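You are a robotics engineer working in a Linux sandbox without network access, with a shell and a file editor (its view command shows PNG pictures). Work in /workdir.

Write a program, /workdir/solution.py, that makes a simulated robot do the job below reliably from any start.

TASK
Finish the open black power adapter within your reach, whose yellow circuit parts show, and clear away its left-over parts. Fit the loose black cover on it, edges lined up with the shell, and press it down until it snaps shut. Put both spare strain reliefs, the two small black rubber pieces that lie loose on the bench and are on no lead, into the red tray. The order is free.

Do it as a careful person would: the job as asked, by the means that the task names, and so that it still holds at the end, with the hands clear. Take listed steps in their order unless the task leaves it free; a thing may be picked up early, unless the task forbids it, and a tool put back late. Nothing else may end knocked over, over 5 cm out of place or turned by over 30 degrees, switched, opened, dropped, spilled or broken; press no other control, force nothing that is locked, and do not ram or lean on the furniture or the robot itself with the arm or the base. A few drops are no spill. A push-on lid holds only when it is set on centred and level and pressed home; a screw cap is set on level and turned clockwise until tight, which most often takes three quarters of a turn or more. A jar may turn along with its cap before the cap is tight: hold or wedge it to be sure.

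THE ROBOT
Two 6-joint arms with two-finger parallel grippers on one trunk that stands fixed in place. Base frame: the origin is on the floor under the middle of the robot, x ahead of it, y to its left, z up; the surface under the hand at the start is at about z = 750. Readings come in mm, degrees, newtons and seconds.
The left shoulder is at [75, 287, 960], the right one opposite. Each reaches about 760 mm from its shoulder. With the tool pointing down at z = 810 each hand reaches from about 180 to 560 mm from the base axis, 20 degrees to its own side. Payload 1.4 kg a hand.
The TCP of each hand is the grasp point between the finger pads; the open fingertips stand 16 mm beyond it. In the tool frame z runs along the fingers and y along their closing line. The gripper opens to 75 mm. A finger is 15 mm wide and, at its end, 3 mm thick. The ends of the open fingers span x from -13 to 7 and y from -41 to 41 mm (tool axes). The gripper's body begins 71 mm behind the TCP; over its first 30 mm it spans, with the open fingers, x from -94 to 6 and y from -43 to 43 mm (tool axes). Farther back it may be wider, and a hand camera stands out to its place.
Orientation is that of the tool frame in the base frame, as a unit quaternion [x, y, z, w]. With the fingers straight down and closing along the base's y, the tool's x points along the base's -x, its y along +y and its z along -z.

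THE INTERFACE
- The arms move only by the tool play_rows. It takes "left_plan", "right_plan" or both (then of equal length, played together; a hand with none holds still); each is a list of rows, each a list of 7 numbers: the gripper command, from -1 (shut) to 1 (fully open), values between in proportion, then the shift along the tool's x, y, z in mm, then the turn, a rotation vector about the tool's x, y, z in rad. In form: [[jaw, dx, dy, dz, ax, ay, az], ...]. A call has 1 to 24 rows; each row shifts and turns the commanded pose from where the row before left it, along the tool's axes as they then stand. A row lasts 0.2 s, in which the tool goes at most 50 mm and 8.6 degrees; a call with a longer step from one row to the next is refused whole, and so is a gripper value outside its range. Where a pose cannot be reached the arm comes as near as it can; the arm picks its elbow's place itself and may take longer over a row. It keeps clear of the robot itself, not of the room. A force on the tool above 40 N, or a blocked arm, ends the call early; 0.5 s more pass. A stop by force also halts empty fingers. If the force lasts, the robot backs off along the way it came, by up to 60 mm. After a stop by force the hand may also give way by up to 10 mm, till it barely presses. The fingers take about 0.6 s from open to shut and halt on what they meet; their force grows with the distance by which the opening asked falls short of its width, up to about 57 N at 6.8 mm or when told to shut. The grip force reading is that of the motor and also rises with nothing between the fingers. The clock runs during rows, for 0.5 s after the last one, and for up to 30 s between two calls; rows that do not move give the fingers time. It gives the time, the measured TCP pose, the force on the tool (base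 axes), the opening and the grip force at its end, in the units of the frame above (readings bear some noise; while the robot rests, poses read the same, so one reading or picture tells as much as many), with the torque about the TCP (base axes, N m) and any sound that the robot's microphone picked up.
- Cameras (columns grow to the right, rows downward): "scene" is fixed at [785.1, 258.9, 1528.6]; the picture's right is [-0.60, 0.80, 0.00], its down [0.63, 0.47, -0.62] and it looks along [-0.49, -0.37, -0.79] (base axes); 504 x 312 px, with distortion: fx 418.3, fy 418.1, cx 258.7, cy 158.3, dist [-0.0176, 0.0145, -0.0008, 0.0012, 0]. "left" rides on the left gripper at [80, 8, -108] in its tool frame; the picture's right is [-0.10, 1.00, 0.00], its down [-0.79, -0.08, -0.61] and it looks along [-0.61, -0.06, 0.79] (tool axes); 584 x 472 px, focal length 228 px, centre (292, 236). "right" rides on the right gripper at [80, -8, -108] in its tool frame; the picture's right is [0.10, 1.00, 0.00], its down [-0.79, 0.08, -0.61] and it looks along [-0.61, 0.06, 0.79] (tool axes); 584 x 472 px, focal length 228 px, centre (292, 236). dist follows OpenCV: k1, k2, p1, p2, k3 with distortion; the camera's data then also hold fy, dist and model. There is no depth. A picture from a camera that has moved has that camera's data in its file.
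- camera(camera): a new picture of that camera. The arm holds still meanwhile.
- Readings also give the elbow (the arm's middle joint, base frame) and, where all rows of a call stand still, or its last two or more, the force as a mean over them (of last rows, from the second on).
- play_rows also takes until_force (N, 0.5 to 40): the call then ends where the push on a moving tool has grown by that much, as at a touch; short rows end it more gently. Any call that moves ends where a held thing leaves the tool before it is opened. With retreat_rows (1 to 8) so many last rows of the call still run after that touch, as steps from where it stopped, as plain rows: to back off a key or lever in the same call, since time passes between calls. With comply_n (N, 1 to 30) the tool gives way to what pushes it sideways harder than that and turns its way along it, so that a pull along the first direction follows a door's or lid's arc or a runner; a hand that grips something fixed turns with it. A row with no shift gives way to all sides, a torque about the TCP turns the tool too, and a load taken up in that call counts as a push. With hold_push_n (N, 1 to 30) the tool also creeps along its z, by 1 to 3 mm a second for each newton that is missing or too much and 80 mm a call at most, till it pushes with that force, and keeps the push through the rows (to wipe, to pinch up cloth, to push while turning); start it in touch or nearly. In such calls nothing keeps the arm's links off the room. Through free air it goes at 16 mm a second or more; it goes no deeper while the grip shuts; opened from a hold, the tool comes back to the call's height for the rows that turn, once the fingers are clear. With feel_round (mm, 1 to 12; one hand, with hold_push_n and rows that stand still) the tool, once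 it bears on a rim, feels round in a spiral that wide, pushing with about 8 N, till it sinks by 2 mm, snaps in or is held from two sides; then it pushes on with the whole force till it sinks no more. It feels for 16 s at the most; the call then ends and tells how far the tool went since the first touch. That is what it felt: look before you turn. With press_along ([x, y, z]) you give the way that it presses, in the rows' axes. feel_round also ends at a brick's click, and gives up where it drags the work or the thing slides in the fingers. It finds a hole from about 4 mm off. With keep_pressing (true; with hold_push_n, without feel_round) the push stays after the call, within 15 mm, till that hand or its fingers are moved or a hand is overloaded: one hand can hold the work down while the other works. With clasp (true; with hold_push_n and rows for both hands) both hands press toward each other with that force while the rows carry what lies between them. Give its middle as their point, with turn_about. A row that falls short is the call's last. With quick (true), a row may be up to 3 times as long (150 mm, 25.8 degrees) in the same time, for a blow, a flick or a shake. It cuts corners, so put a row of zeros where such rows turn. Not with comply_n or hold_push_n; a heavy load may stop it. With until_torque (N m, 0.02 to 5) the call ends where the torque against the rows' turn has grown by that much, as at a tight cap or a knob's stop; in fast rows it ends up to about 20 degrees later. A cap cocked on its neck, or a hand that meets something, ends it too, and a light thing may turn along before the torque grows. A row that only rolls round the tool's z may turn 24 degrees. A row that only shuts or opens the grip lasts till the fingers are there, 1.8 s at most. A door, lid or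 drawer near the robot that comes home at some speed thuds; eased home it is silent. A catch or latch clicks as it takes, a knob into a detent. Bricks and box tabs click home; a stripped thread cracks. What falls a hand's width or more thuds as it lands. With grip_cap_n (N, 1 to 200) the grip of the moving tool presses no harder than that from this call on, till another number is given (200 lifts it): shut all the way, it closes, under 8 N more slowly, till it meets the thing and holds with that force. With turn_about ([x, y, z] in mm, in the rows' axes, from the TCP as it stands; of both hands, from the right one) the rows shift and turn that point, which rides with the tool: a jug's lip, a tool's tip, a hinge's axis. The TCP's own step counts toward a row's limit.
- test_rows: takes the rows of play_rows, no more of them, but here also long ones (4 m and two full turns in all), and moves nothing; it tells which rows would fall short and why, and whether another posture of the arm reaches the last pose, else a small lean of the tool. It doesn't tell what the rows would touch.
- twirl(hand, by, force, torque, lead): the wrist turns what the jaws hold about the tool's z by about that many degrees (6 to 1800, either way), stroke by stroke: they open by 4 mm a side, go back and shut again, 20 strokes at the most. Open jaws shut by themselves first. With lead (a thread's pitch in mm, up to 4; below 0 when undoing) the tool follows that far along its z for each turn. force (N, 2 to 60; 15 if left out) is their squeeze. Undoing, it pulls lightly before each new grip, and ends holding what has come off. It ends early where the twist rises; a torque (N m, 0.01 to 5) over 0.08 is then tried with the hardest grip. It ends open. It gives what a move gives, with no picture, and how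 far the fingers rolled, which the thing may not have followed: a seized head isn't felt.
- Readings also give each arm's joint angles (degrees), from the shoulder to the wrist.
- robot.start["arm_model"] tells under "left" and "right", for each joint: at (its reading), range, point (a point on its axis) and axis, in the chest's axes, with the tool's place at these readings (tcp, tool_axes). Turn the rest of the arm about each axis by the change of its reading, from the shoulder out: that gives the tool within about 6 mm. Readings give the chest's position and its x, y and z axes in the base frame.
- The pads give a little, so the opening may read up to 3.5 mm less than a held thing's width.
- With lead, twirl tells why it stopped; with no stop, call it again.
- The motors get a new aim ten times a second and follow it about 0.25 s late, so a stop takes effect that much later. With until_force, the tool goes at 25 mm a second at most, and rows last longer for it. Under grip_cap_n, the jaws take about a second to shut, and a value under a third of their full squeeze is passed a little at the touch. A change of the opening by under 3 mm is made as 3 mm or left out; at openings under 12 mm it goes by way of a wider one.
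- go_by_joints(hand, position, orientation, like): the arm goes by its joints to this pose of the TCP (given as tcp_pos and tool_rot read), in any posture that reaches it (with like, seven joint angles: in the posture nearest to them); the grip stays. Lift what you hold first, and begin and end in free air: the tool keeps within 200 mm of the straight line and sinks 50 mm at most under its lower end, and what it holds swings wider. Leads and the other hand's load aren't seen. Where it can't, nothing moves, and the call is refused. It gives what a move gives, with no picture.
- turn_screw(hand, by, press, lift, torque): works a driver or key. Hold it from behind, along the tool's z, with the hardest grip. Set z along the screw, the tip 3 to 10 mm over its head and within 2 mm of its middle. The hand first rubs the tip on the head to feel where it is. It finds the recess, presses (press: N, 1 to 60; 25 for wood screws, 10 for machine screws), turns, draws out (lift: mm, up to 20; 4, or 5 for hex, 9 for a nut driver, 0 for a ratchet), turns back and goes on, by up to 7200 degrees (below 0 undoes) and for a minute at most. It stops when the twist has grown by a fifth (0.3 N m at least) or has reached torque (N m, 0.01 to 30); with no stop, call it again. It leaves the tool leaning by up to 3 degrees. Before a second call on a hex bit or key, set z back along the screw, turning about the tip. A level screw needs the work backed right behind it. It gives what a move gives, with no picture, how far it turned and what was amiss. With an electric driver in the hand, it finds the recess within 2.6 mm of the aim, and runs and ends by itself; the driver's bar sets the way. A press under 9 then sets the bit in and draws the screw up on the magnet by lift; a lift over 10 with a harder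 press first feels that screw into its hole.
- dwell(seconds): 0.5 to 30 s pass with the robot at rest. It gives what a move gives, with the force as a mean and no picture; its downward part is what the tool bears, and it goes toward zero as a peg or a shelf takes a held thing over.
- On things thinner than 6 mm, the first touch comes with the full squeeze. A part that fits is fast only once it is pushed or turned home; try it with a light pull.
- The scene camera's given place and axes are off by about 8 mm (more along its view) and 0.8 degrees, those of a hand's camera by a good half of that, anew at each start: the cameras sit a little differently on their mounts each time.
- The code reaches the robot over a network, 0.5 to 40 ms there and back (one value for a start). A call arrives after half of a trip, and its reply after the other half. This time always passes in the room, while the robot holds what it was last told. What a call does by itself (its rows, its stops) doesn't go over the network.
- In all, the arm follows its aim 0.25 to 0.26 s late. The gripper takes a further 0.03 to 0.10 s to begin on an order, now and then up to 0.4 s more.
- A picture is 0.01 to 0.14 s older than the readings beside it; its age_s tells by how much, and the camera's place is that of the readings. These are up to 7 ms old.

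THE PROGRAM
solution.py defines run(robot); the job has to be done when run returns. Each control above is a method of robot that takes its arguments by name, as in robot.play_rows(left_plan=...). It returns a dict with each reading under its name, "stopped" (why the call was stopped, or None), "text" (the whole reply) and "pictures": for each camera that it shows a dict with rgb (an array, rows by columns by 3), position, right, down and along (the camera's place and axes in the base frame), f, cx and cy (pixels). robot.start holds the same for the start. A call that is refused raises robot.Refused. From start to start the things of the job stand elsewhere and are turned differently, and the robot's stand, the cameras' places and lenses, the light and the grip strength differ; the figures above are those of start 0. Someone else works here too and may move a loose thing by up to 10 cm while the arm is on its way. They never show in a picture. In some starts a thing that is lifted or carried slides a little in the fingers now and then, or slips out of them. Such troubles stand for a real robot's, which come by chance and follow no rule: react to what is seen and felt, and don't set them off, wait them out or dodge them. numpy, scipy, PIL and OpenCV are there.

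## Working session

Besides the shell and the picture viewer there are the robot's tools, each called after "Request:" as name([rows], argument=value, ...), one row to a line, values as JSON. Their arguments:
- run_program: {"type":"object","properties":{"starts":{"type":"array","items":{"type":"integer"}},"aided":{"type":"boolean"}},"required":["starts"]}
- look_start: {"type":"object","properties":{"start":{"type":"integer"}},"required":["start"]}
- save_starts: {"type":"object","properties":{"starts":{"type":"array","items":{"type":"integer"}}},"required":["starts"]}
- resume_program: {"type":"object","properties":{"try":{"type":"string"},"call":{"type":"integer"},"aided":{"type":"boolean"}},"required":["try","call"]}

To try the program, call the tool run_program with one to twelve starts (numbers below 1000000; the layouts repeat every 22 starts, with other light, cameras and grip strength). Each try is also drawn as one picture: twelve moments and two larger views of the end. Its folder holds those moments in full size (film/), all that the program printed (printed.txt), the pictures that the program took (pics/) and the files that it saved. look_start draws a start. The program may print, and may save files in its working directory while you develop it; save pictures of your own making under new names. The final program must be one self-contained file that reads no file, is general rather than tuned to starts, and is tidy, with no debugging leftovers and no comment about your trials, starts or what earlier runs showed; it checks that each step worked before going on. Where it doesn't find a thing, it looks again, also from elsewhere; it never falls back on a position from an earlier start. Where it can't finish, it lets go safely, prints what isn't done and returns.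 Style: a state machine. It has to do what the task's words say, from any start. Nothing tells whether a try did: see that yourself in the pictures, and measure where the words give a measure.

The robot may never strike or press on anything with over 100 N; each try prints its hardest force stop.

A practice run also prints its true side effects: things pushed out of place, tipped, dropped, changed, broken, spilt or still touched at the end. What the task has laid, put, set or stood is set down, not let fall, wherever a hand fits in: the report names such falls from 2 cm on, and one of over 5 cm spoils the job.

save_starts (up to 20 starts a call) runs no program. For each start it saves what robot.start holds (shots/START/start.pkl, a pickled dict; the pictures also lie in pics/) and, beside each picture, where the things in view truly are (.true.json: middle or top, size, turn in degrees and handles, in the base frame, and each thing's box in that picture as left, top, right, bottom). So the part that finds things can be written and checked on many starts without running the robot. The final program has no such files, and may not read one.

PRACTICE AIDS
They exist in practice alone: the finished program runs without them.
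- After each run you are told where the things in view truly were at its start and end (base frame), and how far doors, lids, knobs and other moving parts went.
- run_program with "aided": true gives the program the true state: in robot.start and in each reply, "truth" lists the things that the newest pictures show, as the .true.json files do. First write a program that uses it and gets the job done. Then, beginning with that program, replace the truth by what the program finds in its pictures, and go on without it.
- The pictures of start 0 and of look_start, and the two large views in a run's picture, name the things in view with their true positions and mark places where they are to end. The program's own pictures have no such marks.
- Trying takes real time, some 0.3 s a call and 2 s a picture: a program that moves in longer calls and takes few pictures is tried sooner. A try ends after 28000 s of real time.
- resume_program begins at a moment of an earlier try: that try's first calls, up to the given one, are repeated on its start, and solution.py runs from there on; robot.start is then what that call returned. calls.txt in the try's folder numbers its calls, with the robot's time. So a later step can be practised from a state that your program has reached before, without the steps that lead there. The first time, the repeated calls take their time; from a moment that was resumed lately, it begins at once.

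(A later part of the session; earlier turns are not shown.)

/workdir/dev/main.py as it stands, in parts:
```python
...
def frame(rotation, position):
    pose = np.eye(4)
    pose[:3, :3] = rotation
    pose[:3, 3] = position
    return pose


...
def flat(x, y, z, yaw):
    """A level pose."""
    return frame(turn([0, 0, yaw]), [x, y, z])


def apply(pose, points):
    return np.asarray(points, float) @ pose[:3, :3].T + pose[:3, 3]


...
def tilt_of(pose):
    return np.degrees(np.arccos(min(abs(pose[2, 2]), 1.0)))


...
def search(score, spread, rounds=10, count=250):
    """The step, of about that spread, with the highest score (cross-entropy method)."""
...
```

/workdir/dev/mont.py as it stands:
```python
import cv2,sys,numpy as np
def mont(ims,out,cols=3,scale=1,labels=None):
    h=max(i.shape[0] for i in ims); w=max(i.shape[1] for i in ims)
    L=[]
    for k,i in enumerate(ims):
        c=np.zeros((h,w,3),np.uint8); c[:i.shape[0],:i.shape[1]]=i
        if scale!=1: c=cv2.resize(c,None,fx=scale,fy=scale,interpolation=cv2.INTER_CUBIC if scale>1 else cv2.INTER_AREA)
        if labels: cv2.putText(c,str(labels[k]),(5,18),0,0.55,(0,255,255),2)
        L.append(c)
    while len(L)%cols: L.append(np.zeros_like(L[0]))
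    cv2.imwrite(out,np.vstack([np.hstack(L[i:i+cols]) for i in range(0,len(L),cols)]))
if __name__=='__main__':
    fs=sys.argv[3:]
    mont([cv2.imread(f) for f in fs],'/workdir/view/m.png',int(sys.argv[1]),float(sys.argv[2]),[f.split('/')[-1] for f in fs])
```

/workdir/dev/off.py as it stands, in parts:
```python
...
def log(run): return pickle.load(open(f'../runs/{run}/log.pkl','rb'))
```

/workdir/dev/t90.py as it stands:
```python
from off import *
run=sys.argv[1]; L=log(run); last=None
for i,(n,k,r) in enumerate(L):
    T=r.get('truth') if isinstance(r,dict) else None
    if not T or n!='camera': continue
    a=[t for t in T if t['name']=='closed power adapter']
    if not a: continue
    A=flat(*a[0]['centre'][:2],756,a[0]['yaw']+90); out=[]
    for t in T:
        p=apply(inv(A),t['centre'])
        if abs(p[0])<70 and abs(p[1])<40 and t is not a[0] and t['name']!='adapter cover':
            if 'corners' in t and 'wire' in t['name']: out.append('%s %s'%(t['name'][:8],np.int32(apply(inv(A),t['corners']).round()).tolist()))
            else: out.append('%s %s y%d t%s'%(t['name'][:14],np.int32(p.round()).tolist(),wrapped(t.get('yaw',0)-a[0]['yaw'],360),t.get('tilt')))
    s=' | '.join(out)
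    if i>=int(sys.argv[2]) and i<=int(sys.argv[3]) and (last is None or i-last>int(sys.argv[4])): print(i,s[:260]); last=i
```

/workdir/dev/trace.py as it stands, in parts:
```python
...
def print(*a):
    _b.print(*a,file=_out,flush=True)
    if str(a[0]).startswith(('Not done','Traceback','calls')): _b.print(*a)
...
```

```bash
cd /workdir; for s in 272 273; do ls runs/094_start$s | grep -v state | tr '\n' ' '; tail -4 runs/094_start$s/trace.txt; tail -3 runs/094_start$s/printed.txt;  tail -2 runs/094_start$s/calls.txt | cut -c1-200; done; sed -n 1,177p src/a_base.py
```

```text
pics printed.txt solution.py trace.txt   tray (149.1 61.9 750.0 y-91.6) has []
  tray (147.5 59.4 750.0 y89.4) has []
  feel True tip z 760.2
== check_tray #256
pics printed.txt solution.py trace.txt   refit (-89.0 -101.4 754.0 y145.0) c40 s0.84
  #307 bottom True clear 0.9 in hand [ 4.2 -1. ]
  grip 9.1
== place_relief #309
"""Close the open power adapter and put both spare strain reliefs into the red tray.

All geometry is reckoned in the bench frame: x runs across the bench, away from
the robot, from the middle of the groove; y runs along the bench, from straight
ahead of the robot; z is the height over the floor. Lengths are in mm and angles in degrees.

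The arms' readings are some way off the truth, so every picture is first placed
by the bench's long edges, and the fingertips in it tell where the hand is.
"""
from collections import Counter

import cv2
import numpy as np
from numpy.linalg import inv, norm
from scipy.spatial.transform import Rotation


# ---------------------------------------------------------------- geometry

def frame(rotation, position):
    pose = np.eye(4)
    pose[:3, :3] = rotation
    pose[:3, 3] = position
    return pose


def turn(rotvec):
    return Rotation.from_rotvec(rotvec, degrees=True).as_matrix()


def flat(x, y, z, yaw):
    """A level pose."""
    return frame(turn([0, 0, yaw]), [x, y, z])


def apply(pose, points):
    return np.asarray(points, float) @ pose[:3, :3].T + pose[:3, 3]


def nudged(pose, step):
    """The pose shifted by step[:3] and turned about its origin by step[3:]."""
    return frame(turn(step[3:]) @ pose[:3, :3], pose[:3, 3] + step[:3])


def raised(pose, height):
    return frame(pose[:3, :3], pose[:3, 3] + [0, 0, height])


def backed(pose, distance):
    """A tool pose drawn back along the fingers."""
    return frame(pose[:3, :3], pose[:3, 3] - distance * pose[:3, 2])


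def between(a, b):
    """The step that nudges pose a into pose b."""
    rotation = Rotation.from_matrix(b[:3, :3] @ a[:3, :3].T)
    return np.r_[b[:3, 3] - a[:3, 3], rotation.as_rotvec(degrees=True)]


def any_near(poses, pose, reach):
    return any(norm(other[:2, 3] - pose[:2, 3]) < reach for other in poses)


def yaw_of(pose):
    return np.degrees(np.arctan2(pose[1, 0], pose[0, 0]))


def angles_of(pose):
    """Yaw, pitch and roll."""
    return Rotation.from_matrix(pose[:3, :3]).as_euler("ZYX", degrees=True)


def tilt_of(pose):
    return np.degrees(np.arccos(min(abs(pose[2, 2]), 1.0)))


def wrapped(angle, period=360):
    return (angle + period / 2) % period - period / 2


def pointing(yaw, lean=0.0, roll=0.0):
    """Tool axes: fingers down, the camera looking toward yaw, the tips leant that way."""
    return turn([0, 0, yaw]) @ turn([roll, 0, 0]) @ turn([0, -lean, 0]) @ np.diag([-1.0, 1, -1])


def rounded_box(length, width, radius, rings):
    """Points of a box with round corners; rings are (height, inset) pairs."""
    points = []
    for height, inset in rings:
        for quarter, (sx, sy) in enumerate(((1, 1), (-1, 1), (-1, -1), (1, -1))):
            angle = np.linspace(0, np.pi / 2, 7) + quarter * np.pi / 2
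            points.append(np.c_[sx * (length / 2 - radius) + (radius - inset) * np.cos(angle),
                                sy * (width / 2 - radius) + (radius - inset) * np.sin(angle),
                                np.full(7, height)])
    return np.vstack(points)


def box(xs, ys, zs):
    return np.array([(x, y, z) for x in xs for y in ys for z in zs], float)


# ------------------------------------------------------------ known shapes

BENCH_Z, BOARD_Z, GROOVE_Z = 750.0, 756.0, 749.0
BENCH_EDGE, TRIM_EDGE, BOARDS_NEAR, GROOVE_HALF, BOARDS_FAR = -200.0, -170.5, -66.0, 13.2, 74.2
# The long edges of the wood: x, z and the side on which the wood lies.
BENCH_LINES = np.array([(TRIM_EDGE, BENCH_Z - 0.6, 1), (BOARDS_NEAR, BOARD_Z - 0.6, 1),
                        (-GROOVE_HALF, BOARD_Z, -1), (GROOVE_HALF, BOARD_Z, 1),
                        (BOARDS_FAR, BOARD_Z, -1)])

BOARD_COLOUR = np.array([190.0, 143, 82])

CASE_LENGTH, CASE_WIDTH = 104.0, 58.0
COVER_HEIGHT, SHELL_HEIGHT, PARTS_HEIGHT = 19.0, 17.0, 33.0
LEANING = 12.0          # a cover that is rolled by more than this has slid off the shell to one side
SHUT_HEIGHT = 18.3      # of the cover's edge over the shell's foot
COVER = rounded_box(CASE_LENGTH, CASE_WIDTH, 6.0, [(0, 0), (15.3, 0), (17.2, 0.5), (18.6, 1.9), (19.1, 3.8)])
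SHELL = rounded_box(CASE_LENGTH, CASE_WIDTH, 6.2, [(0, 2.4), (0.3, 1.2), (1.2, 0.3), (2.4, 0), (SHELL_HEIGHT, 0)])
CLOSED_ADAPTER = np.vstack([SHELL, COVER + [0, 0, SHUT_HEIGHT + 1]])
OPEN_ADAPTER = rounded_box(CASE_LENGTH, CASE_WIDTH, 6, [(0, 0), (PARTS_HEIGHT, 0)])

TRANSFORMER, LEAD_EXIT, NEAR_RIM = (-8.0, 2.0), -17.0, -51.05      # in the shell, whose x points away from the lead

TRAY_RIM_Z, TRAY_FLOOR_Z = 800.0, 752.5
TRAY = rounded_box(208, 158, 14, [(0, 16), (47, 8), (47, 0), (50, 0)])
TRAY_FLOOR = np.array([88.0, 63])      # half its length and width

# A strain relief about its middle, lying on its side; x points to its thin end.
RELIEF = np.array([(x, radius * np.cos(angle), radius * np.sin(angle) - 0.1 * x)
                   for x, radius in ((-10.3, 5.0), (-5.5, 5.0), (10.3, 2.3))
                   for angle in np.radians(range(0, 360, 20))])
RELIEF_HEIGHT = 4.0

FULL_OPENING, TIP_Z = 75.0, 16.0


def tip_at(place, lean, aside=0.0):
    """The tool pose whose fingers lean along a place's x, their lowest corners level with it and to either side."""
    return place @ frame(pointing(0, lean), [0, aside, 0]) @ flat(-6, 0, -TIP_Z, 0)


def fingertip(opening, side):
    """The last 14 mm of a finger, in the tool frame."""
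    return np.vstack([box((6, -4.6 - 0.8 * back), side * (opening / 2 + np.array([0, 2.6 + 0.18 * back])),
                          [TIP_Z - back]) for back in (0, 14)])


def hand_parts(opening):
    """Convex parts that together enclose the hand, in the tool frame."""
    parts = [box((8, -94), (-opening / 2 - 30, opening / 2 + 30), (-66, -140)),
             box((8, -94), (-50, 50), (-68, -140))]
    for side in (1, -1):
        root = box((6, -75), side * (opening / 2 + np.array([0, 28])), [-66])
        parts.append(np.vstack([fingertip(opening, side), root]))
    return parts


def hand_points(opening):
    """Points on the fingers, on their way shut, on the hand's body and on its camera, in the tool frame."""
    points = [box((8, -45, -94), (-45, 0, 45), [-68]), box((60, 80, 105), (-25, 0, 25), [-92])]
    for back in (0, 3, 6, 12, 20, 30, 45, 62):
        halves = np.linspace(2, opening / 2 + 2.6 + 0.25 * back, 5)
        points.append(box(np.linspace(6, -4.6 - 0.8 * back, 5), np.r_[halves, -halves], [TIP_Z - back]))
    return np.vstack(points)


def surface_height(x):
    x = np.asarray(x, float)
    height = np.where((x > BOARDS_NEAR) & (x < BOARDS_FAR), BOARD_Z, BENCH_Z)
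    return np.where(abs(x) < GROOVE_HALF, GROOVE_Z, height)



def ground_under(case):
    """The height at which a case lies on the bench."""
    return surface_height(case[0, 3] + np.linspace(-30, 30, 7)).max()
tail: cannot open 'runs/094_start272/calls.txt' for reading: No such file or directory
tail: cannot open 'runs/094_start273/calls.txt' for reading: No such file or directory
```

```bash
cd /workdir; cat src/b_vision.py
```

```text
# ---------------------------------------------------------------- pictures

def sample(image, pixels):
    pixels = np.asarray(pixels, np.float32)
    grid = pixels.reshape(-1, pixels.shape[-2], 2)
    values = cv2.remap(image, grid[..., 0], grid[..., 1], cv2.INTER_LINEAR, borderMode=cv2.BORDER_REPLICATE)
    return values.reshape(pixels.shape[:-1] + image.shape[2:])


def disk(size):
    return cv2.getStructuringElement(cv2.MORPH_ELLIPSE, (size, size))


def grown(mask, margin):
    return cv2.dilate(mask.astype(np.uint8), disk(2 * margin + 1)) > 0


def opened(mask, size):
    return cv2.morphologyEx(mask.astype(np.uint8), cv2.MORPH_OPEN, disk(size)) > 0


def closed(mask, size):
    return cv2.morphologyEx(mask.astype(np.uint8), cv2.MORPH_CLOSE, disk(size)) > 0


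def ramp(value, low, high):
    return np.clip((value - low) / (high - low), 0, 1)


def woodiness(rgb):
    r, g, b = np.moveaxis(rgb, -1, 0) + 1
    hue = (g - b) / np.maximum(r - b, 1)
    return ramp((r - b) / (r + b), 0.06, 0.14) * ramp(hue, 0.2, 0.3) * ramp(hue, 0.95, 0.85) * ramp(r, 50, 70)


def redness(rgb):
    r, g, b = np.moveaxis(rgb, -1, 0)
    return ramp((r - np.maximum(1.3 * g, b)) / (r + 20), 0.15, 0.35)


def white_balance(picture):
    """The gains that undo a camera's colour cast: the commonest colour in a view of the room is grey."""
    colours = cv2.GaussianBlur(np.float32(picture["rgb"]), (0, 0), 1.5).reshape(-1, 3)
    colours = np.log(colours[(colours.min(axis=1) > 15) & (colours.max(axis=1) < 250)])
    bins = np.arange(-1.215, 1.22, 0.03)
    counts = np.histogram2d(colours[:, 0] - colours[:, 1], colours[:, 2] - colours[:, 1], bins)[0]
    red, blue = bins[list(np.unravel_index(cv2.GaussianBlur(counts, (0, 0), 1).argmax(), counts.shape))] + 0.015
    return np.exp([-red, 0, 0.04 - blue])


class View:
    """A picture, the pose of its camera, and the pixels that the hand hides."""

    def __init__(self, picture, gains=1.0):
        self.rgb = np.float32(picture["rgb"] * gains)
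        glaring = picture["rgb"][..., 2] > 252
        self.rgb[glaring] = self.rgb[glaring].max(axis=1, keepdims=True)
        self.regain(1)
        self.focal = picture["f"]
        self.centre = np.array([picture["cx"], picture["cy"]]) - 0.5
        axes = np.array([picture["right"], picture["down"], picture["along"]], float).T
        self.pose = frame(Rotation.from_matrix(axes).as_matrix(), picture["position"])
        self.hidden = np.zeros(self.rgb.shape[:2], np.uint8)
        self.near_tray = grown(opened(redness(self.rgb) > 0.5, 7), 7)
        self.placed = False

    def regain(self, gains):
        self.rgb = np.float32(self.rgb * gains)
        r, g, b = np.moveaxis(self.rgb, -1, 0)
        self.warmth = r - b
        # Low on black things alone, also where they shine.
        self.lightness = 0.65 * (r + np.maximum(r - b, 0) + np.maximum(2 * g - r - b, 0))

    @property
    def middle(self):
        """The y along the bench about which the camera sees it."""
        eye, axis = self.pose[:3, 3], self.pose[:3, 2]
        return np.clip(eye[1] + axis[1] * (eye[2] - BOARD_Z) / max(-axis[2], 0.5), -150, 150)

    def balance(self):
        """Give the boards their usual colour."""
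        spots = box((-55, -40, -25, 25, 45, 65), self.middle + np.arange(-300, 300, 10), [BOARD_Z])
        pixels = self.project(spots)
        colours = sample(self.rgb, pixels)[self.shows(pixels)]
        colours = colours[woodiness(colours) > 0.5]
        if len(colours) > 20:
            self.regain(BOARD_COLOUR / np.median(colours, axis=0))

    def project(self, points, pose=None):
        pose = self.pose if pose is None else pose
        local = (points - pose[:3, 3]) @ pose[:3, :3]
        return self.focal * local[..., :2] / np.maximum(local[..., 2:], 1.0) + self.centre

    def rays(self, pixels):
        return np.c_[(pixels - self.centre) / self.focal, np.ones(len(pixels))] @ self.pose[:3, :3].T

    def silhouette(self, points, margin=0):
        """Mask of a convex thing, grown by margin pixels."""
        mask = np.zeros_like(self.hidden)
        pixels = np.clip(self.project(points), -5000, 5000)
        cv2.fillConvexPoly(mask, cv2.convexHull(np.round(pixels).astype(np.int32)), 1)
        return cv2.dilate(mask, disk(2 * margin + 1)) if margin else mask

    def shows(self, pixels, also_hidden=0):
        rows, columns = self.hidden.shape
        u, v = np.moveaxis(np.round(np.clip(pixels, -9, 9999)).astype(int), -1, 0)
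        inside = (u > 2) & (u < columns - 3) & (v > 2) & (v < rows - 3)
        hidden = self.hidden | also_hidden
        return inside & (hidden[np.clip(v, 0, rows - 1), np.clip(u, 0, columns - 1)] == 0)

    def downward_pixels(self):
        """A thin grid of the free pixels that look down, and their rays."""
        rows, columns = self.hidden.shape
        pixels = np.mgrid[6:columns:7, 6:rows:6].reshape(2, -1).T
        rays = self.rays(pixels)
        keep = self.shows(pixels, self.near_tray) & (rays[:, 2] < -0.3 * norm(rays, axis=1))
        return pixels[keep], rays[keep]


class TopView:
    """A picture redrawn on a level plane, one pixel a mm; rows run along x."""

    def __init__(self, view, height, xs=(-220, 220), ys=(-400, 330)):
        self.origin, self.height, self.eye = np.array([xs[0], ys[0]]), height, view.pose[:3, 3]
        self.x, self.y = np.mgrid[xs[0]:xs[1], ys[0]:ys[1]]
        points = np.dstack([self.x, self.y, np.full(self.x.shape, height)])
        self.pixels = view.project(points)
        self.distance = norm(points - self.eye, axis=2)
        self.valid = view.shows(self.pixels) & (self.eye[2] - height > 0.3 * self.distance)
        self.rgb = sample(view.rgb, self.pixels)

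    def at_height(self, points, height):
        """Where the lines of sight through these points come to that height."""
        return self.eye + (points - self.eye) * (height - self.eye[2]) / (points[..., 2:] - self.eye[2])

    def behind(self, image, points):
        """The values of an image of this plane where these points show in it."""
        return sample(np.float32(image), (self.at_height(points, self.height)[..., :2] - self.origin)[..., ::-1])

    def blobs(self, mask):
        """The points (x, y) of each connected part of the mask, the largest first."""
        count, labels = cv2.connectedComponents((mask & self.valid).astype(np.uint8))
        cells = np.argwhere(labels)
        owner = labels[cells[:, 0], cells[:, 1]]
        return sorted((cells[owner == k] + self.origin for k in range(1, count)), key=len, reverse=True)


# ----------------------------------------------------------- model fitting

GLOW = 0.2      # pixels by which a bright ground eats into a dark thing


def search(score, spread, rounds=10, count=250):
    """The step, of about that spread, with the highest score (cross-entropy method)."""
    random = np.random.default_rng(0)
    spread = np.asarray(spread, float)
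    mean, shape = np.zeros(len(spread)), np.eye(len(spread))
    for _ in range(rounds):
        trials = random.multivariate_normal(mean, shape, count)
        best = trials[np.argsort(-score(trials * spread))[:count // 10]]
        shape = 0.7 * (best - mean).T @ (best - mean) / len(best) + 0.15 * shape
        mean = best.mean(axis=0)
    return mean * spread


def robust_fit(residuals, step, spread, scale):
    """Gauss-Newton on residuals in pixels, with a prior of that spread about zero."""
    free = np.flatnonzero(spread)
    prior = (1.5 / np.asarray(spread, float)[free]) ** 2
    step = np.array(step, float)
    for _ in range(4):
        error = residuals(step)
        slope = np.stack([residuals(step + 1e-3 * np.eye(len(step))[k]) - error for k in free], axis=1) / 1e-3
        weighted = slope.T / (1 + (error / scale) ** 2) ** 2
        step[free] -= np.linalg.solve(weighted @ slope + np.diag(prior), weighted @ error + prior * step[free])
    return step


def steepest_rise(image, pixels, normals, reach):
    """Where the image rises most along each normal, and by how much."""
    if not len(pixels):
        return pixels, np.zeros(0)
    offsets = np.arange(-reach - 1.5, reach + 1.6, 0.5)
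    lines = pixels[:, None] + offsets[:, None] * normals[:, None]
    across = (normals[:, ::-1] * [-1, 1])[:, None]
    profile = sum(sample(image, lines + k * across) for k in (-1, 0, 1)) / 3
    rise, offsets = profile[:, 4:] - profile[:, :-4], offsets[3:-3]
    peak = np.argmax(rise[:, 1:-1] * (1 - 0.3 * (offsets / reach) ** 2), axis=1)
    before, top, after = (rise[np.arange(len(peak)), peak + k] for k in range(3))
    shift = offsets[peak] + 0.5 * np.clip(0.5 * (before - after) / np.minimum(before - 2 * top + after, -1e-6), -1, 1)
    return pixels + shift[:, None] * normals, top


def outline(view, shape, pose, spacing=1.5):
    """Points of a convex shape that lie on its outline in the view, and the outward normals."""
    pixels = view.project(apply(pose, shape))
    first = cv2.convexHull(pixels.astype(np.float32), returnPoints=False)[:, 0]
    second = np.roll(first, -1)
    sides = pixels[second] - pixels[first]
    ends = np.r_[0, np.cumsum(norm(sides, axis=1))]
    places = np.linspace(0, ends[-1], int(np.clip(ends[-1] / spacing, 3, 400)), endpoint=False)
    side = np.searchsorted(ends, places, "right") - 1
    length = np.diff(ends)[side, None]
    share = (places - ends[side])[:, None] / length
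    normals = sides[side, ::-1] * [1, -1] / length
    normals *= np.sign(np.sum(normals * (pixels[first[side]] - pixels.mean(axis=0))))
    return shape[first[side]] * (1 - share) + shape[second[side]] * share, normals


def align_outline(view, image, points, normals, pose, spread):
    """Coarse: the pose near the given one at which the image is brighter just outside the outline."""
    soft = cv2.GaussianBlur(image, (0, 0), 1.2)
    arms = points @ pose[:3, :3].T

    def contrast(steps):
        pixels = view.project(arms @ turn(steps[:, 3:]).transpose(0, 2, 1) + pose[:3, 3] + steps[:, None, :3])
        rise = sample(soft, pixels + 2 * normals) - sample(soft, pixels - 2 * normals)
        return np.clip(rise, -30, 70).mean(axis=1)

    return nudged(pose, search(contrast, spread))


def line_normals(view, points, along, toward):
    """The pixels of points on lines that run along one direction, and their normals toward another."""
    pixels = view.project(points)
    normals = (view.project(points + along) - pixels)[:, ::-1] * [-1, 1]
    normals /= norm(normals, axis=1)[:, None] + 1e-9
    return pixels, normals * np.sign(np.sum(normals * (view.project(points + toward) - pixels), axis=1))[:, None]


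def fit_shape(view, shape, pose, spread, coarse=None, hidden=0, image=None):
    """Fit a dark convex thing by its outline; gives its pose and the share of its visible outline that lies on an edge."""
    image = view.lightness if image is None else image

    def visible_outline(at):
        points, normals = outline(view, shape, at)
        seen = view.shows(view.project(apply(at, points)), hidden)
        return points[seen], normals[seen]

    if len(visible_outline(pose)[0]) < 12:
        return pose, 0.0
    if coarse is not None:
        pose = align_outline(view, image, *visible_outline(pose), pose, coarse)
    step = np.zeros(6)
    for reach in (4, 2.5, 2):
        points, normals = visible_outline(nudged(pose, step))
        edges, rise = steepest_rise(image, view.project(apply(nudged(pose, step), points)), normals, reach)
        clear = rise > 18
        if clear.sum() < 12:
            return pose, 0.0

        def residuals(trial):
            pixels = view.project(apply(nudged(pose, trial), points[clear]))
            return np.sum((pixels - edges[clear]) * normals[clear], axis=1) - GLOW

        step = robust_fit(residuals, step, spread, reach / 2.5)
    return nudged(pose, step), np.sum(abs(residuals(step)) < 1) / len(points)


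# --------------------------------------------------------------- the bench

def wood_layout(x):
    """Weights for where the bench shows wood and where it does not."""
    return 1.0 * ((x > TRIM_EDGE) & (x < BOARDS_FAR)) - 2.5 * (abs(x) < GROOVE_HALF)


def bench_match(view, yaw):
    """How well the wood in a view fits a bench turned by yaw, and that bench's distance."""
    pixels, rays = view.downward_pixels()
    spots = view.pose[:2, 3] + rays[:, :2] * (BOARD_Z - view.pose[2, 3]) / rays[:, 2:]
    votes = (woodiness(view.rgb[pixels[:, 1], pixels[:, 0]]) - 0.4) * (norm(spots, axis=1) < 800)
    bins = np.arange(-800, 801, 4)
    profile = np.histogram(spots @ turn([0, 0, yaw])[:2, 0], bins, weights=votes)[0]
    match = np.correlate(profile, wood_layout(np.arange(-200, 201, 4)), "same")
    return match.max(), bins[match.argmax()] + 2


def find_bench(scene, hand_views):
    """The bench frame in the base frame, roughly, from pictures placed in the base frame."""
    views = [scene] + hand_views
    yaw = max(range(-69, 70, 3), key=lambda angle: sum(bench_match(view, angle)[0] for view in views))
    yaw = max(yaw + np.arange(-7.0, 8), key=lambda angle: bench_match(scene, angle)[0] - 0.1 * abs(angle - yaw))
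    distance = np.median([bench_match(view, yaw)[1] for view in views])
    return flat(distance / np.cos(np.radians(yaw)), 0, 0, yaw)


def align_bench(view, tool, mount, spread):
    """Coarse: the tool pose near the given one at which the wood lies where it should."""
    view.pose = tool @ mount
    pixels, rays = view.downward_pixels()
    votes = woodiness(view.rgb[pixels[:, 1], pixels[:, 0]]) - 0.4
    lever = view.pose[:3, 3] - tool[:3, 3]

    def agreement(steps):
        turns = turn(steps[:, 3:])
        eyes = tool[:3, 3] + steps[:, :3] + turns @ lever
        x = eyes[:, :1] + (BOARD_Z - 2 - eyes[:, 2:]) * (turns[:, 0] @ rays.T) / (turns[:, 2] @ rays.T)
        return wood_layout(x) @ votes - np.sum((steps / np.maximum(spread, 1e-9)) ** 2, axis=1)

    return nudged(tool, search(agreement, spread, rounds=12))


def bench_edges(view, reach):
    """Edge points for the bench's lines: line numbers, model points, pixels, normals; and how many were tried."""
    along = view.middle + 120 * np.sinh(np.linspace(-2, 2, 160))
    lines = np.repeat(np.arange(len(BENCH_LINES)), len(along))
    x, z, side = BENCH_LINES[lines].T
    points = np.c_[x, np.tile(along, len(BENCH_LINES)), z]
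    pixels, normals = line_normals(view, points, [0, 1, 0], side[:, None] * [1, 0, 0])
    seen = view.shows(pixels, view.near_tray) & (apply(inv(view.pose), points)[:, 2] > 20)
    # The boards' near edge is marked by their white face, which shows from the front alone.
    seen &= (x != BOARDS_NEAR) | (view.pose[0, 3] < BOARDS_NEAR - 30)
    edges, rise = steepest_rise(view.warmth, pixels[seen], normals[seen], reach)
    clear = rise > 12
    return lines[seen][clear], points[seen][clear], edges[clear], normals[seen][clear], seen.sum()


def fit_bench(view, tool, mount, spread):
    """Fit the tool pose to the bench's edges; gives it and the share of them that agree."""
    step = np.zeros(6)
    for reach in (7, 4, 2, 2):
        view.pose = nudged(tool, step) @ mount
        lines, points, edges, normals, tried = bench_edges(view, reach)
        if len(lines) < 30:
            return tool, 0.0

        def residuals(trial):
            return np.sum((view.project(points, nudged(tool, trial) @ mount) - edges) * normals, axis=1)

        step = robust_fit(residuals, step, spread, reach / 2.5)
    agreeing = np.bincount(lines[abs(residuals(step)) < 0.8], minlength=len(BENCH_LINES))
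    return nudged(tool, step), agreeing.sum() / tried if np.sum(agreeing >= 8) >= 3 else 0.0


def scene_view(picture, bench):
    """A picture of the fixed camera, placed by the bench's edges."""
    view = View(picture)
    lens = np.array([[picture["f"], 0, view.centre[0]], [0, picture["fy"], view.centre[1]], [0, 0, 1]])
    view = View({**picture, "rgb": cv2.undistort(picture["rgb"], lens, np.asarray(picture["dist"], float))},
                white_balance(picture))
    spread, fixed = np.array([14, 0, 4, 0.5, 0.5, 0.8]), np.eye(4)
    view.pose = fit_bench(view, align_bench(view, inv(bench) @ view.pose, fixed, spread), fixed, spread)[0]
    view.balance()
    return view


def fit_mount(views, mount, opening):
    """The camera's true pose on the hand, from the fingertips in pictures at that opening."""
    view = views[0]
    # The fingers stay dark in all the pictures while what lies behind them changes.
    image = np.max([other.lightness for other in views], axis=0)
    kept, view.pose = view.pose, mount
    tips = [outline(view, fingertip(opening, side), np.eye(4), 1.0) for side in (1, -1)]
    points, normals = (np.vstack(part) for part in zip(*tips))
    points, normals = points[points[:, 2] > 4], normals[points[:, 2] > 4]
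    spread = np.array([5, 5, 7, 0, 0, 0])
    step = between(np.eye(4), align_outline(view, image, points, normals, np.eye(4), spread))
    for reach in (3, 2):
        edges, rise = steepest_rise(image, view.project(points + step[:3]), normals, reach)

        def residuals(trial):
            return np.sum((view.project(points + trial[:3]) - edges) * normals, axis=1) * (rise > 25)

        step = robust_fit(residuals, step, spread, reach / 2.5)
    good = (abs(residuals(step)) < 1) & (rise > 25)
    view.pose = kept
    support = min(good[points[:, 1] > 0].mean(), good[points[:, 1] < 0].mean())
    return frame(mount[:3, :3], mount[:3, 3] - step[:3]), support
```

```bash
cd /workdir/dev; cat > t91.py <<'E'
from off import *
import re
for run in sys.argv[1:]:
    L=log(run); txt=open(f'../runs/{run}/trace.txt').read().split('\n'); last=None
    def tr(c):
        T={t['name']:t for t in L[c][2].get('truth',[])}; a=T.get('closed power adapter'); k=T.get('adapter cover')
        if not(a and k): return None
        return '%s y%d t%d'%(apply(inv(flat(*a['centre'][:2],765.5,a['yaw']+90)),k['centre']),k['yaw']-a['yaw'],k['tilt'])
    for l in txt:
        m=re.search(r'#(\d+) below (\w+) rel (\[.*?\])',l)
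        if m: last=m
        m=re.search(r'#(\d+) on shell',l)
        if m and last:
            c=int(last[1]); print(run[4:],c,last[3],'true',tr(c),'-> after',tr(int(m[1])),'lean %.0f'%tilt_of(frame(Rotation.from_quat(L[c][2]['left_tool_rot']).as_matrix(),0)), 'bend %.0f'%L[c][2]['left_joint angles'][3]); last=None
    del L
E
for s in 264 265 266 267 268 269 270 271 274 275; do python t91.py 094_start$s; done;  for s in 254 255 256 257 258 259 260 261 262 263; do [ -f ../runs/081_start$s/log.pkl ] && python t91.py 081_start$s; done
```

```text
Traceback (most recent call last):
  File "/workdir/dev/t91.py", line 14, in <module>
    c=int(last[1]); print(run[4:],c,last[3],'true',tr(c),'-> after',tr(int(m[1])),'lean %.0f'%tilt_of(frame(Rotation.from_quat(L[c][2]['left_tool_rot']).as_matrix(),0)), 'bend %.0f'%L[c][2]['left_joint angles'][3]); last=None
                                                                                                                               ~~~~~~~^^^^^^^^^^^^^^^^^
KeyError: 'left_tool_rot'
Traceback (most recent call last):
  File "/workdir/dev/t91.py", line 14, in <module>
    c=int(last[1]); print(run[4:],c,last[3],'true',tr(c),'-> after',tr(int(m[1])),'lean %.0f'%tilt_of(frame(Rotation.from_quat(L[c][2]['left_tool_rot']).as_matrix(),0)), 'bend %.0f'%L[c][2]['left_joint angles'][3]); last=None
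                                                                                                                               ~~~~~~~^^^^^^^^^^^^^^^^^
KeyError: 'left_tool_rot'
Traceback (most recent call last):
  File "/workdir/dev/t91.py", line 14, in <module>
    c=int(last[1]); print(run[4:],c,last[3],'true',tr(c),'-> after',tr(int(m[1])),'lean %.0f'%tilt_of(frame(Rotation.from_quat(L[c][2]['left_tool_rot']).as_matrix(),0)), 'bend %.0f'%L[c][2]['left_joint angles'][3]); last=None
                                                                                                                               ~~~~~~~^^^^^^^^^^^^^^^^^
KeyError: 'left_tool_rot'
Traceback (most recent call last):
  File "/workdir/dev/t91.py", line 14, in <module>
    c=int(last[1]); print(run[4:],c,last[3],'true',tr(c),'-> after',tr(int(m[1])),'lean %.0f'%tilt_of(frame(Rotation.from_quat(L[c][2]['left_tool_rot']).as_matrix(),0)), 'bend %.0f'%L[c][2]['left_joint angles'][3]); last=None
                                                                                                                               ~~~~~~~^^^^^^^^^^^^^^^^^
KeyError: 'left_tool_rot'
Traceback (most recent call last):
  File "/workdir/dev/t91.py", line 14, in <module>
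    c=int(last[1]); print(run[4:],c,last[3],'true',tr(c),'-> after',tr(int(m[1])),'lean %.0f'%tilt_of(frame(Rotation.from_quat(L[c][2]['left_tool_rot']).as_matrix(),0)), 'bend %.0f'%L[c][2]['left_joint angles'][3]); last=None
                                                                                                                               ~~~~~~~^^^^^^^^^^^^^^^^^
KeyError: 'left_tool_rot'
Traceback (most recent call last):
  File "/workdir/dev/t91.py", line 14, in <module>
    c=int(last[1]); print(run[4:],c,last[3],'true',tr(c),'-> after',tr(int(m[1])),'lean %.0f'%tilt_of(frame(Rotation.from_quat(L[c][2]['left_tool_rot']).as_matrix(),0)), 'bend %.0f'%L[c][2]['left_joint angles'][3]); last=None
                                                                                                                               ~~~~~~~^^^^^^^^^^^^^^^^^
KeyError: 'left_tool_rot'
Traceback (most recent call last):
  File "/workdir/dev/t91.py", line 14, in <module>
    c=int(last[1]); print(run[4:],c,last[3],'true',tr(c),'-> after',tr(int(m[1])),'lean %.0f'%tilt_of(frame(Rotation.from_quat(L[c][2]['left_tool_rot']).as_matrix(),0)), 'bend %.0f'%L[c][2]['left_joint angles'][3]); last=None
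                                                                                                                               ~~~~~~~^^^^^^^^^^^^^^^^^
KeyError: 'left_tool_rot'
Traceback (most recent call last):
  File "/workdir/dev/t91.py", line 14, in <module>
    c=int(last[1]); print(run[4:],c,last[3],'true',tr(c),'-> after',tr(int(m[1])),'lean %.0f'%tilt_of(frame(Rotation.from_quat(L[c][2]['left_tool_rot']).as_matrix(),0)), 'bend %.0f'%L[c][2]['left_joint angles'][3]); last=None
                                                                                                                               ~~~~~~~^^^^^^^^^^^^^^^^^
KeyError: 'left_tool_rot'
Traceback (most recent call last):
  File "/workdir/dev/t91.py", line 14, in <module>
    c=int(last[1]); print(run[4:],c,last[3],'true',tr(c),'-> after',tr(int(m[1])),'lean %.0f'%tilt_of(frame(Rotation.from_quat(L[c][2]['left_tool_rot']).as_matrix(),0)), 'bend %.0f'%L[c][2]['left_joint angles'][3]); last=None
                                                                                                                               ~~~~~~~^^^^^^^^^^^^^^^^^
KeyError: 'left_tool_rot'
Traceback (most recent call last):
  File "/workdir/dev/t91.py", line 14, in <module>
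    c=int(last[1]); print(run[4:],c,last[3],'true',tr(c),'-> after',tr(int(m[1])),'lean %.0f'%tilt_of(frame(Rotation.from_quat(L[c][2]['left_tool_rot']).as_matrix(),0)), 'bend %.0f'%L[c][2]['left_joint angles'][3]); last=None
                                                                                                                               ~~~~~~~^^^^^^^^^^^^^^^^^
KeyError: 'left_tool_rot'
Traceback (most recent call last):
  File "/workdir/dev/t91.py", line 14, in <module>
    c=int(last[1]); print(run[4:],c,last[3],'true',tr(c),'-> after',tr(int(m[1])),'lean %.0f'%tilt_of(frame(Rotation.from_quat(L[c][2]['left_tool_rot']).as_matrix(),0)), 'bend %.0f'%L[c][2]['left_joint angles'][3]); last=None
                                                                                                                               ~~~~~~~^^^^^^^^^^^^^^^^^
KeyError: 'left_tool_rot'
Traceback (most recent call last):
  File "/workdir/dev/t91.py", line 14, in <module>
    c=int(last[1]); print(run[4:],c,last[3],'true',tr(c),'-> after',tr(int(m[1])),'lean %.0f'%tilt_of(frame(Rotation.from_quat(L[c][2]['left_tool_rot']).as_matrix(),0)), 'bend %.0f'%L[c][2]['left_joint angles'][3]); last=None
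                                                                                                                               ~~~~~~~^^^^^^^^^^^^^^^^^
KeyError: 'left_tool_rot'
Traceback (most recent call last):
  File "/workdir/dev/t91.py", line 14, in <module>
    c=int(last[1]); print(run[4:],c,last[3],'true',tr(c),'-> after',tr(int(m[1])),'lean %.0f'%tilt_of(frame(Rotation.from_quat(L[c][2]['left_tool_rot']).as_matrix(),0)), 'bend %.0f'%L[c][2]['left_joint angles'][3]); last=None
                                                                                                                               ~~~~~~~^^^^^^^^^^^^^^^^^
KeyError: 'left_tool_rot'
Traceback (most recent call last):
  File "/workdir/dev/t91.py", line 14, in <module>
    c=int(last[1]); print(run[4:],c,last[3],'true',tr(c),'-> after',tr(int(m[1])),'lean %.0f'%tilt_of(frame(Rotation.from_quat(L[c][2]['left_tool_rot']).as_matrix(),0)), 'bend %.0f'%L[c][2]['left_joint angles'][3]); last=None
                                                                                                                               ~~~~~~~^^^^^^^^^^^^^^^^^
KeyError: 'left_tool_rot'
Traceback (most recent call last):
  File "/workdir/dev/t91.py", line 14, in <module>
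    c=int(last[1]); print(run[4:],c,last[3],'true',tr(c),'-> after',tr(int(m[1])),'lean %.0f'%tilt_of(frame(Rotation.from_quat(L[c][2]['left_tool_rot']).as_matrix(),0)), 'bend %.0f'%L[c][2]['left_joint angles'][3]); last=None
                                                                                                                               ~~~~~~~^^^^^^^^^^^^^^^^^
KeyError: 'left_tool_rot'
Traceback (most recent call last):
  File "/workdir/dev/t91.py", line 14, in <module>
    c=int(last[1]); print(run[4:],c,last[3],'true',tr(c),'-> after',tr(int(m[1])),'lean %.0f'%tilt_of(frame(Rotation.from_quat(L[c][2]['left_tool_rot']).as_matrix(),0)), 'bend %.0f'%L[c][2]['left_joint angles'][3]); last=None
                                                                                                                               ~~~~~~~^^^^^^^^^^^^^^^^^
KeyError: 'left_tool_rot'
Traceback (most recent call last):
  File "/workdir/dev/t91.py", line 14, in <module>
    c=int(last[1]); print(run[4:],c,last[3],'true',tr(c),'-> after',tr(int(m[1])),'lean %.0f'%tilt_of(frame(Rotation.from_quat(L[c][2]['left_tool_rot']).as_matrix(),0)), 'bend %.0f'%L[c][2]['left_joint angles'][3]); last=None
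                                                                                                                               ~~~~~~~^^^^^^^^^^^^^^^^^
KeyError: 'left_tool_rot'
Traceback (most recent call last):
  File "/workdir/dev/t91.py", line 14, in <module>
    c=int(last[1]); print(run[4:],c,last[3],'true',tr(c),'-> after',tr(int(m[1])),'lean %.0f'%tilt_of(frame(Rotation.from_quat(L[c][2]['left_tool_rot']).as_matrix(),0)), 'bend %.0f'%L[c][2]['left_joint angles'][3]); last=None
                                                                                                                               ~~~~~~~^^^^^^^^^^^^^^^^^
KeyError: 'left_tool_rot'
Traceback (most recent call last):
  File "/workdir/dev/t91.py", line 14, in <module>
    c=int(last[1]); print(run[4:],c,last[3],'true',tr(c),'-> after',tr(int(m[1])),'lean %.0f'%tilt_of(frame(Rotation.from_quat(L[c][2]['left_tool_rot']).as_matrix(),0)), 'bend %.0f'%L[c][2]['left_joint angles'][3]); last=None
                                                                                                                               ~~~~~~~^^^^^^^^^^^^^^^^^
KeyError: 'left_tool_rot'
Traceback (most recent call last):
  File "/workdir/dev/t91.py", line 14, in <module>
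    c=int(last[1]); print(run[4:],c,last[3],'true',tr(c),'-> after',tr(int(m[1])),'lean %.0f'%tilt_of(frame(Rotation.from_quat(L[c][2]['left_tool_rot']).as_matrix(),0)), 'bend %.0f'%L[c][2]['left_joint angles'][3]); last=None
                                                                                                                               ~~~~~~~^^^^^^^^^^^^^^^^^
KeyError: 'left_tool_rot'
```

```bash
cd /workdir/dev; sed -i "s/L\[c\]\[2\]\['left_tool_rot'\]/L[c-1][2]['left_tool_rot']/; s/L\[c\]\[2\]\['left_joint angles'\]/L[c-1][2]['left_joint angles']/" t91.py; python t91.py 094_start264 2>&1 | tail -2 && for s in 265 266 267 268 269 270 271 274 275; do python t91.py 094_start$s 2>&1 | tail -5; done;  for s in 254 255 256 257 258 259 260 261 262 263; do [ -f ../runs/081_start$s/log.pkl ] && python t91.py 081_start$s 2>&1 | tail -5; done
```

```text
start264 134 [ 1.1  0.6 26.8  0.1 -0.5  0.1] true [-0.   0.  27.5] y0 t0 -> after [-0.   0.  19.5] y0 t1 lean 30 bend 86
start265 127 [ 0.1 -0.1 27.5  0.2 -0.4  0. ] true [ 2.1  0.6 26.5] y0 t1 -> after [ 2.8 -0.1 20.5] y-1 t2 lean 43 bend 89
start265 513 [ 0.   0.6 27.   0.1 -0.2 -0. ] true [-2.1 -0.7 28.5] y-1 t0 -> after [-2.1 -0.7 23.5] y-1 t1 lean 37 bend 73
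start265 943 [ 1.8 -0.6 25.7  0.1 -0.4  0.1] true [ 0.7 -0.7 26.5] y1 t1 -> after [-0.1  1.4 21.5] y1 t6 lean 42 bend 76
start265 1181 [-1.7 -0.7 25.6 -0.1  0.2 -0. ] true [-2.8 -0.3 25.5] y1 t0 -> after [-2.8 -0.3 23.5] y1 t1 lean 45 bend 79
start266 105 [ 0.8 -0.6 27.5 -0.1 -0.  -0. ] true [-0.7 -0.7 27.5] y0 t0 -> after [-1.4  0.  22.5] y0 t4 lean 30 bend 86
start267 119 [ 0.6  0.  26.2  0.1 -0.4 -0. ] true [ 0.   0.  26.5] y-1 t0 -> after [ 0.   0.  19.5] y0 t0 lean 28 bend 84
start268 131 [ 0.9 -0.3 27.1 -0.1 -0.1 -0.1] true [ 0.7 -0.7 27.5] y0 t0 -> after [ 0.   0.  20.5] y0 t3 lean 12 bend 74
start269 116 [ 0.4  0.1 26.2 -0.4 -0.1 -0. ] true [-0.7 -0.7 26.5] y0 t0 -> after [-0.7 -0.7 23.5] y0 t1 lean 30 bend 85
start270 119 [ 1.4  0.2 27.6  0.2 -0.4  0. ] true [-0.7 -0.7 28.5] y0 t0 -> after [-1.4  0.  22.5] y0 t4 lean 25 bend 91
start271 112 [ 0.8 -0.2 27.5 -0.2 -0.2 -0. ] true [-0.7 -0.7 27.5] y0 t0 -> after [-0.7 -0.7 20.5] y0 t3 lean 31 bend 74
start274 113 [ 0.6 -0.3 26.8  0.  -0.1  0. ] true [-0.  -1.4 26.5] y0 t0 -> after [-0.  -1.4 23.5] y0 t1 lean 28 bend 85
start275 97 [ 1.1 -0.  26.1  0.  -0.1 -0. ] true [-0.7 -0.7 26.5] y-1 t0 -> after [-0.7 -0.7 20.5] y0 t3 lean 27 bend 94
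start254 142 [-0.5  0.  26.3  0.  -0.3 -0. ] true [-1.5 -1.4 26.5] y0 t0 -> after [-1.5 -1.4 23.5] y0 t1 lean 14 bend 76
start255 108 [-0.9 -0.4 26.5 -0.  -0.3  0.1] true [-1.4  0.  26.5] y1 t0 -> after [-1.4  0.  23.5] y1 t1 lean 38 bend 77
start256 96 [-1.1 -0.4 27.7  0.  -0.3 -0. ] true [-2.1 -0.6 28.5] y0 t0 -> after [-2.1 -0.6 23.5] y0 t1 lean 31 bend 74
start257 94 [-0.7 -0.1 26.5  0.  -0.1  0. ] true [-1.4  0.  26.5] y0 t0 -> after [-1.4  1.5 21.5] y0 t6 lean 35 bend 90
start258 103 [-0.8 -0.3 27.1 -0.   0.2  0.1] true [-1.4  0.  27.5] y0 t0 -> after [-1.4  0.  23.5] y0 t1 lean 17 bend 85
start259 117 [-0.7 -0.  27.8 -0.   0.1  0. ] true [-2.8  0.1 28.5] y0 t0 -> after [-2.8  0.1 23.5] y0 t1 lean 35 bend 91
start259 882 [-1.1 -0.5 26.2  0.1  0.5 -0. ] true [-2.2 -0.5 26.5] y-1 t0 -> after [-2.2 -0.5 23.5] y-1 t1 lean 30 bend 76
start259 1109 [-0.3 -0.4 26.5  0.2 -0.1 -0.5] true [-0.8 -0.6 26.5] y0 t0 -> after [-0.8 -0.6 23.5] y0 t1 lean 33 bend 79
start260 107 [-0.8  0.2 26.4  0.  -0.1  0.1] true [-1.4  0.  26.5] y0 t0 -> after [-2.1  0.8 23.5] y0 t1 lean 22 bend 73
start261 126 [ 0.   0.3 26.5 -0.1  0.5 -0.1] true [-1.4  0.  26.5] y1 t1 -> after [-1.4  1.4 21.5] y0 t6 lean 29 bend 97
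start262 149 [-1.4 -0.2 26.3  0.1 -0.2 -0.2] true [-1.4  0.  26.5] y0 t0 -> after [-2.1 -0.6 23.5] y0 t1 lean 11 bend 74
start263 123 [-1.1  0.7 26.   0.1  0.1  0.1] true [-2.1  0.8 26.5] y0 t0 -> after [-2.1  0.8 23.5] y0 t1 lean 34 bend 89
```

```bash
cd /workdir; grep -E "on shell|== (slide|press|lay|seat|tuck)" runs/081_start259/trace.txt | cut -c1-125 | head -60; cd dev; python t90.py 081_start259 0 1250 70 | cut -c1-200
```

```text
== tuck_wire #27
== tuck_wire #52
== seat_cover #109
  #120 on shell [-0.5  0.4 21.8  0.4 -2.   0.2] truth [-2.8  0.1 23.5] yaw 0 tilt 1 | adapter [524.0, 49.0] -133 0
  #151 on shell [ 0.3 -1.2 21.7  0.1 -1.6 -0. ] truth [-2.8  0.1 23.5] yaw 0 tilt 1 | adapter [524.0, 49.0] -133 0
== slide_cover #151
  #190 on shell [ 5.6 -1.7 19.9 -1.2 -3.8 -0.2] truth [ 0.7 -0.7 22.5] yaw 0 tilt 3 | adapter [526.0, 48.0] -133 0
  #213 on shell [ 5.  -0.6 20.2 -2.2 -3.9  0. ] truth [-0.   0.  22.5] yaw 0 tilt 4 | adapter [525.0, 47.0] -133 0
  #218 on shell [ 4.9  2.  20.3 -0.5 -4.   0.1] truth [-0.   0.  22.5] yaw 0 tilt 4 | adapter [525.0, 47.0] -133 0
  #220 on shell [ 4.2  2.  20.6 -0.1 -3.6  0.1] truth [-0.   0.  22.5] yaw 0 tilt 4 | adapter [525.0, 47.0] -133 0
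== lay_cover_aside #237
== tuck_wire #277
== tuck_wire #299
== lay_cover_aside #463
== seat_cover #774
== seat_cover #823
  #885 on shell [-0.2 -1.5 22.9 -0.8 -4.3 -0.4] truth [-2.2 -0.5 23.5] yaw -1 tilt 1 | adapter [538.0, 30.0] -130 0
  #912 on shell [-0.7  1.3 22.  -0.5 -1.9  0. ] truth [-2.2 -0.5 23.5] yaw -1 tilt 1 | adapter [538.0, 31.0] -130 0
== slide_cover #912
  #942 on shell [-0.   0.  19.2 -2.  -1.5 -0. ] truth [ 1.9 -2.3 22.5] yaw -1 tilt 6 | adapter [540.0, 29.0] -130 0
  #965 on shell [  4.3   1.3  18.4   0.2 -12.2   2.4] truth [ 1.4 -0.1 22.5] yaw -2 tilt 4 | adapter [539.0, 28.0] -129 0
  #970 on shell [10.2  1.2 20.4 -2.7 -4.3 -0.1] truth [ 1.4 -0.1 22.5] yaw -2 tilt 4 | adapter [539.0, 28.0] -129 0
  #972 on shell [-0.   0.  20.2 -2.1 -2.3 -0. ] truth [ 1.4 -0.1 22.5] yaw -2 tilt 4 | adapter [539.0, 28.0] -129 0
  #974 on shell [-0.   0.  20.3 -2.  -2.2 -0. ] truth [ 1.4 -0.1 22.5] yaw -2 tilt 4 | adapter [539.0, 28.0] -129 0
== lay_cover_aside #988
== tuck_wire #1029
== seat_cover #1086
  #1112 on shell [-1.4 -1.2 22.3 -0.9 -2.  -0.3] truth [-0.8 -0.6 23.5] yaw 0 tilt 1 | adapter [539.0, 28.0] -130 0
  #1129 on shell [-0.2 -0.2 22.5 -1.4 -3.7 -1.1] truth [-2.2 -0.5 23.5] yaw -1 tilt 1 | adapter [540.0, 28.0] -130 0
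== slide_cover #1129
  #1164 on shell [ 5.7 -2.2 18.4 -4.9 -2.8 -1.9] truth [ 2.7 -1.7 19.5] yaw -2 tilt 1 | adapter [542.0, 26.0] -129 0
  #1181 on shell [ 5.  -0.5 19.4 -4.8 -2.6 -2.3] truth [ 0.8  0.6 19.5] yaw -3 tilt 1 | adapter [541.0, 24.0] -129 0
== press_cover #1181
  #1208 on shell [27.  -0.6 16.4  0.6  0.4 -3.1] truth [ 1.4 -0.2 19.5] yaw -5 tilt 2 | adapter [543.0, 23.0] -128 0
  #1212 on shell [  0.2   1.1  19.8  -2.5 -10.9  -0.4] truth [ 1.4 -0.2 19.5] yaw -5 tilt 2 | adapter [543.0, 23.0] -128 0
  #1213 on shell [  0.7   1.   19.2  -3.6 -11.   -0.9] truth [ 1.4 -0.2 19.5] yaw -5 tilt 2 | adapter [543.0, 23.0] -128 0
  #1216 on shell [  3.3   0.7  18.1  -5.5 -15.9  -1.1] truth [ 1.4 -0.2 19.5] yaw -5 tilt 2 | adapter [543.0, 23.0] -128 0
  #1217 on shell [ 0.   0.  17.9 -1.   1.3  0. ] truth [ 1.4 -0.2 19.5] yaw -5 tilt 2 | adapter [543.0, 23.0] -128 0
7 strain relief [-58, -16, 17] y0 t0 | output w [[-33, -24, 19], [-31, -14, 9], [-48, -16, 17], [-39, -28, 22]]
97 output w [[-31, -14, 9], [-34, -8, 22], [-48, -16, 17], [-48, -16, 17]] | strain relief [-58, -16, 17] y0 t0
190 strain relief [-57, -16, 17] y0 t1
273 strain relief [-58, -16, 17] y0 t1 | output w [[-33, -25, 18], [-31, -14, 9], [-49, -15, 17], [-40, -28, 21]]
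357 strain relief [-59, -16, 17] y0 t1 | output w [[-31, -14, 9], [-33, -6, 18], [-49, -16, 18], [-49, -16, 18]]
460 output w [[-32, -23, 20], [-30, -14, 9], [-48, -16, 18], [-40, -25, 17]] | strain relief [-58, -16, 17] y2 t1
543 strain relief [-58, -17, 18] y3 t5 | output w [[-35, -26, 10], [-31, -14, 9], [-47, -16, 17], [-43, -25, 8]]
620 strain relief [-58, -16, 18] y2 t5 | output w [[-35, -25, 10], [-31, -13, 9], [-49, -15, 17], [-43, -24, 8]]
694 strain relief [-58, -16, 18] y3 t5 | output w [[-35, -25, 10], [-31, -14, 9], [-48, -16, 17], [-44, -24, 8]]
774 output w [[-35, -25, 10], [-32, -14, 9], [-48, -15, 17], [-43, -24, 8]] | strain relief [-58, -15, 18] y1 t6
845 output w [[-34, -25, 11], [-31, -14, 9], [-48, -16, 17], [-41, -23, 8]] | strain relief [-58, -16, 19] y1 t8
942 strain relief [-57, -16, 19] y0 t9
1025 strain relief [-58, -16, 18] y1 t5 | output w [[-34, -25, 10], [-31, -14, 9], [-48, -16, 17], [-42, -24, 8]]
1098 output w [[-33, -25, 10], [-31, -14, 9], [-48, -16, 17], [-42, -25, 8]] | strain relief [-58, -17, 18] y2 t5
1181 strain relief [-59, -17, 18] y2 t3
```

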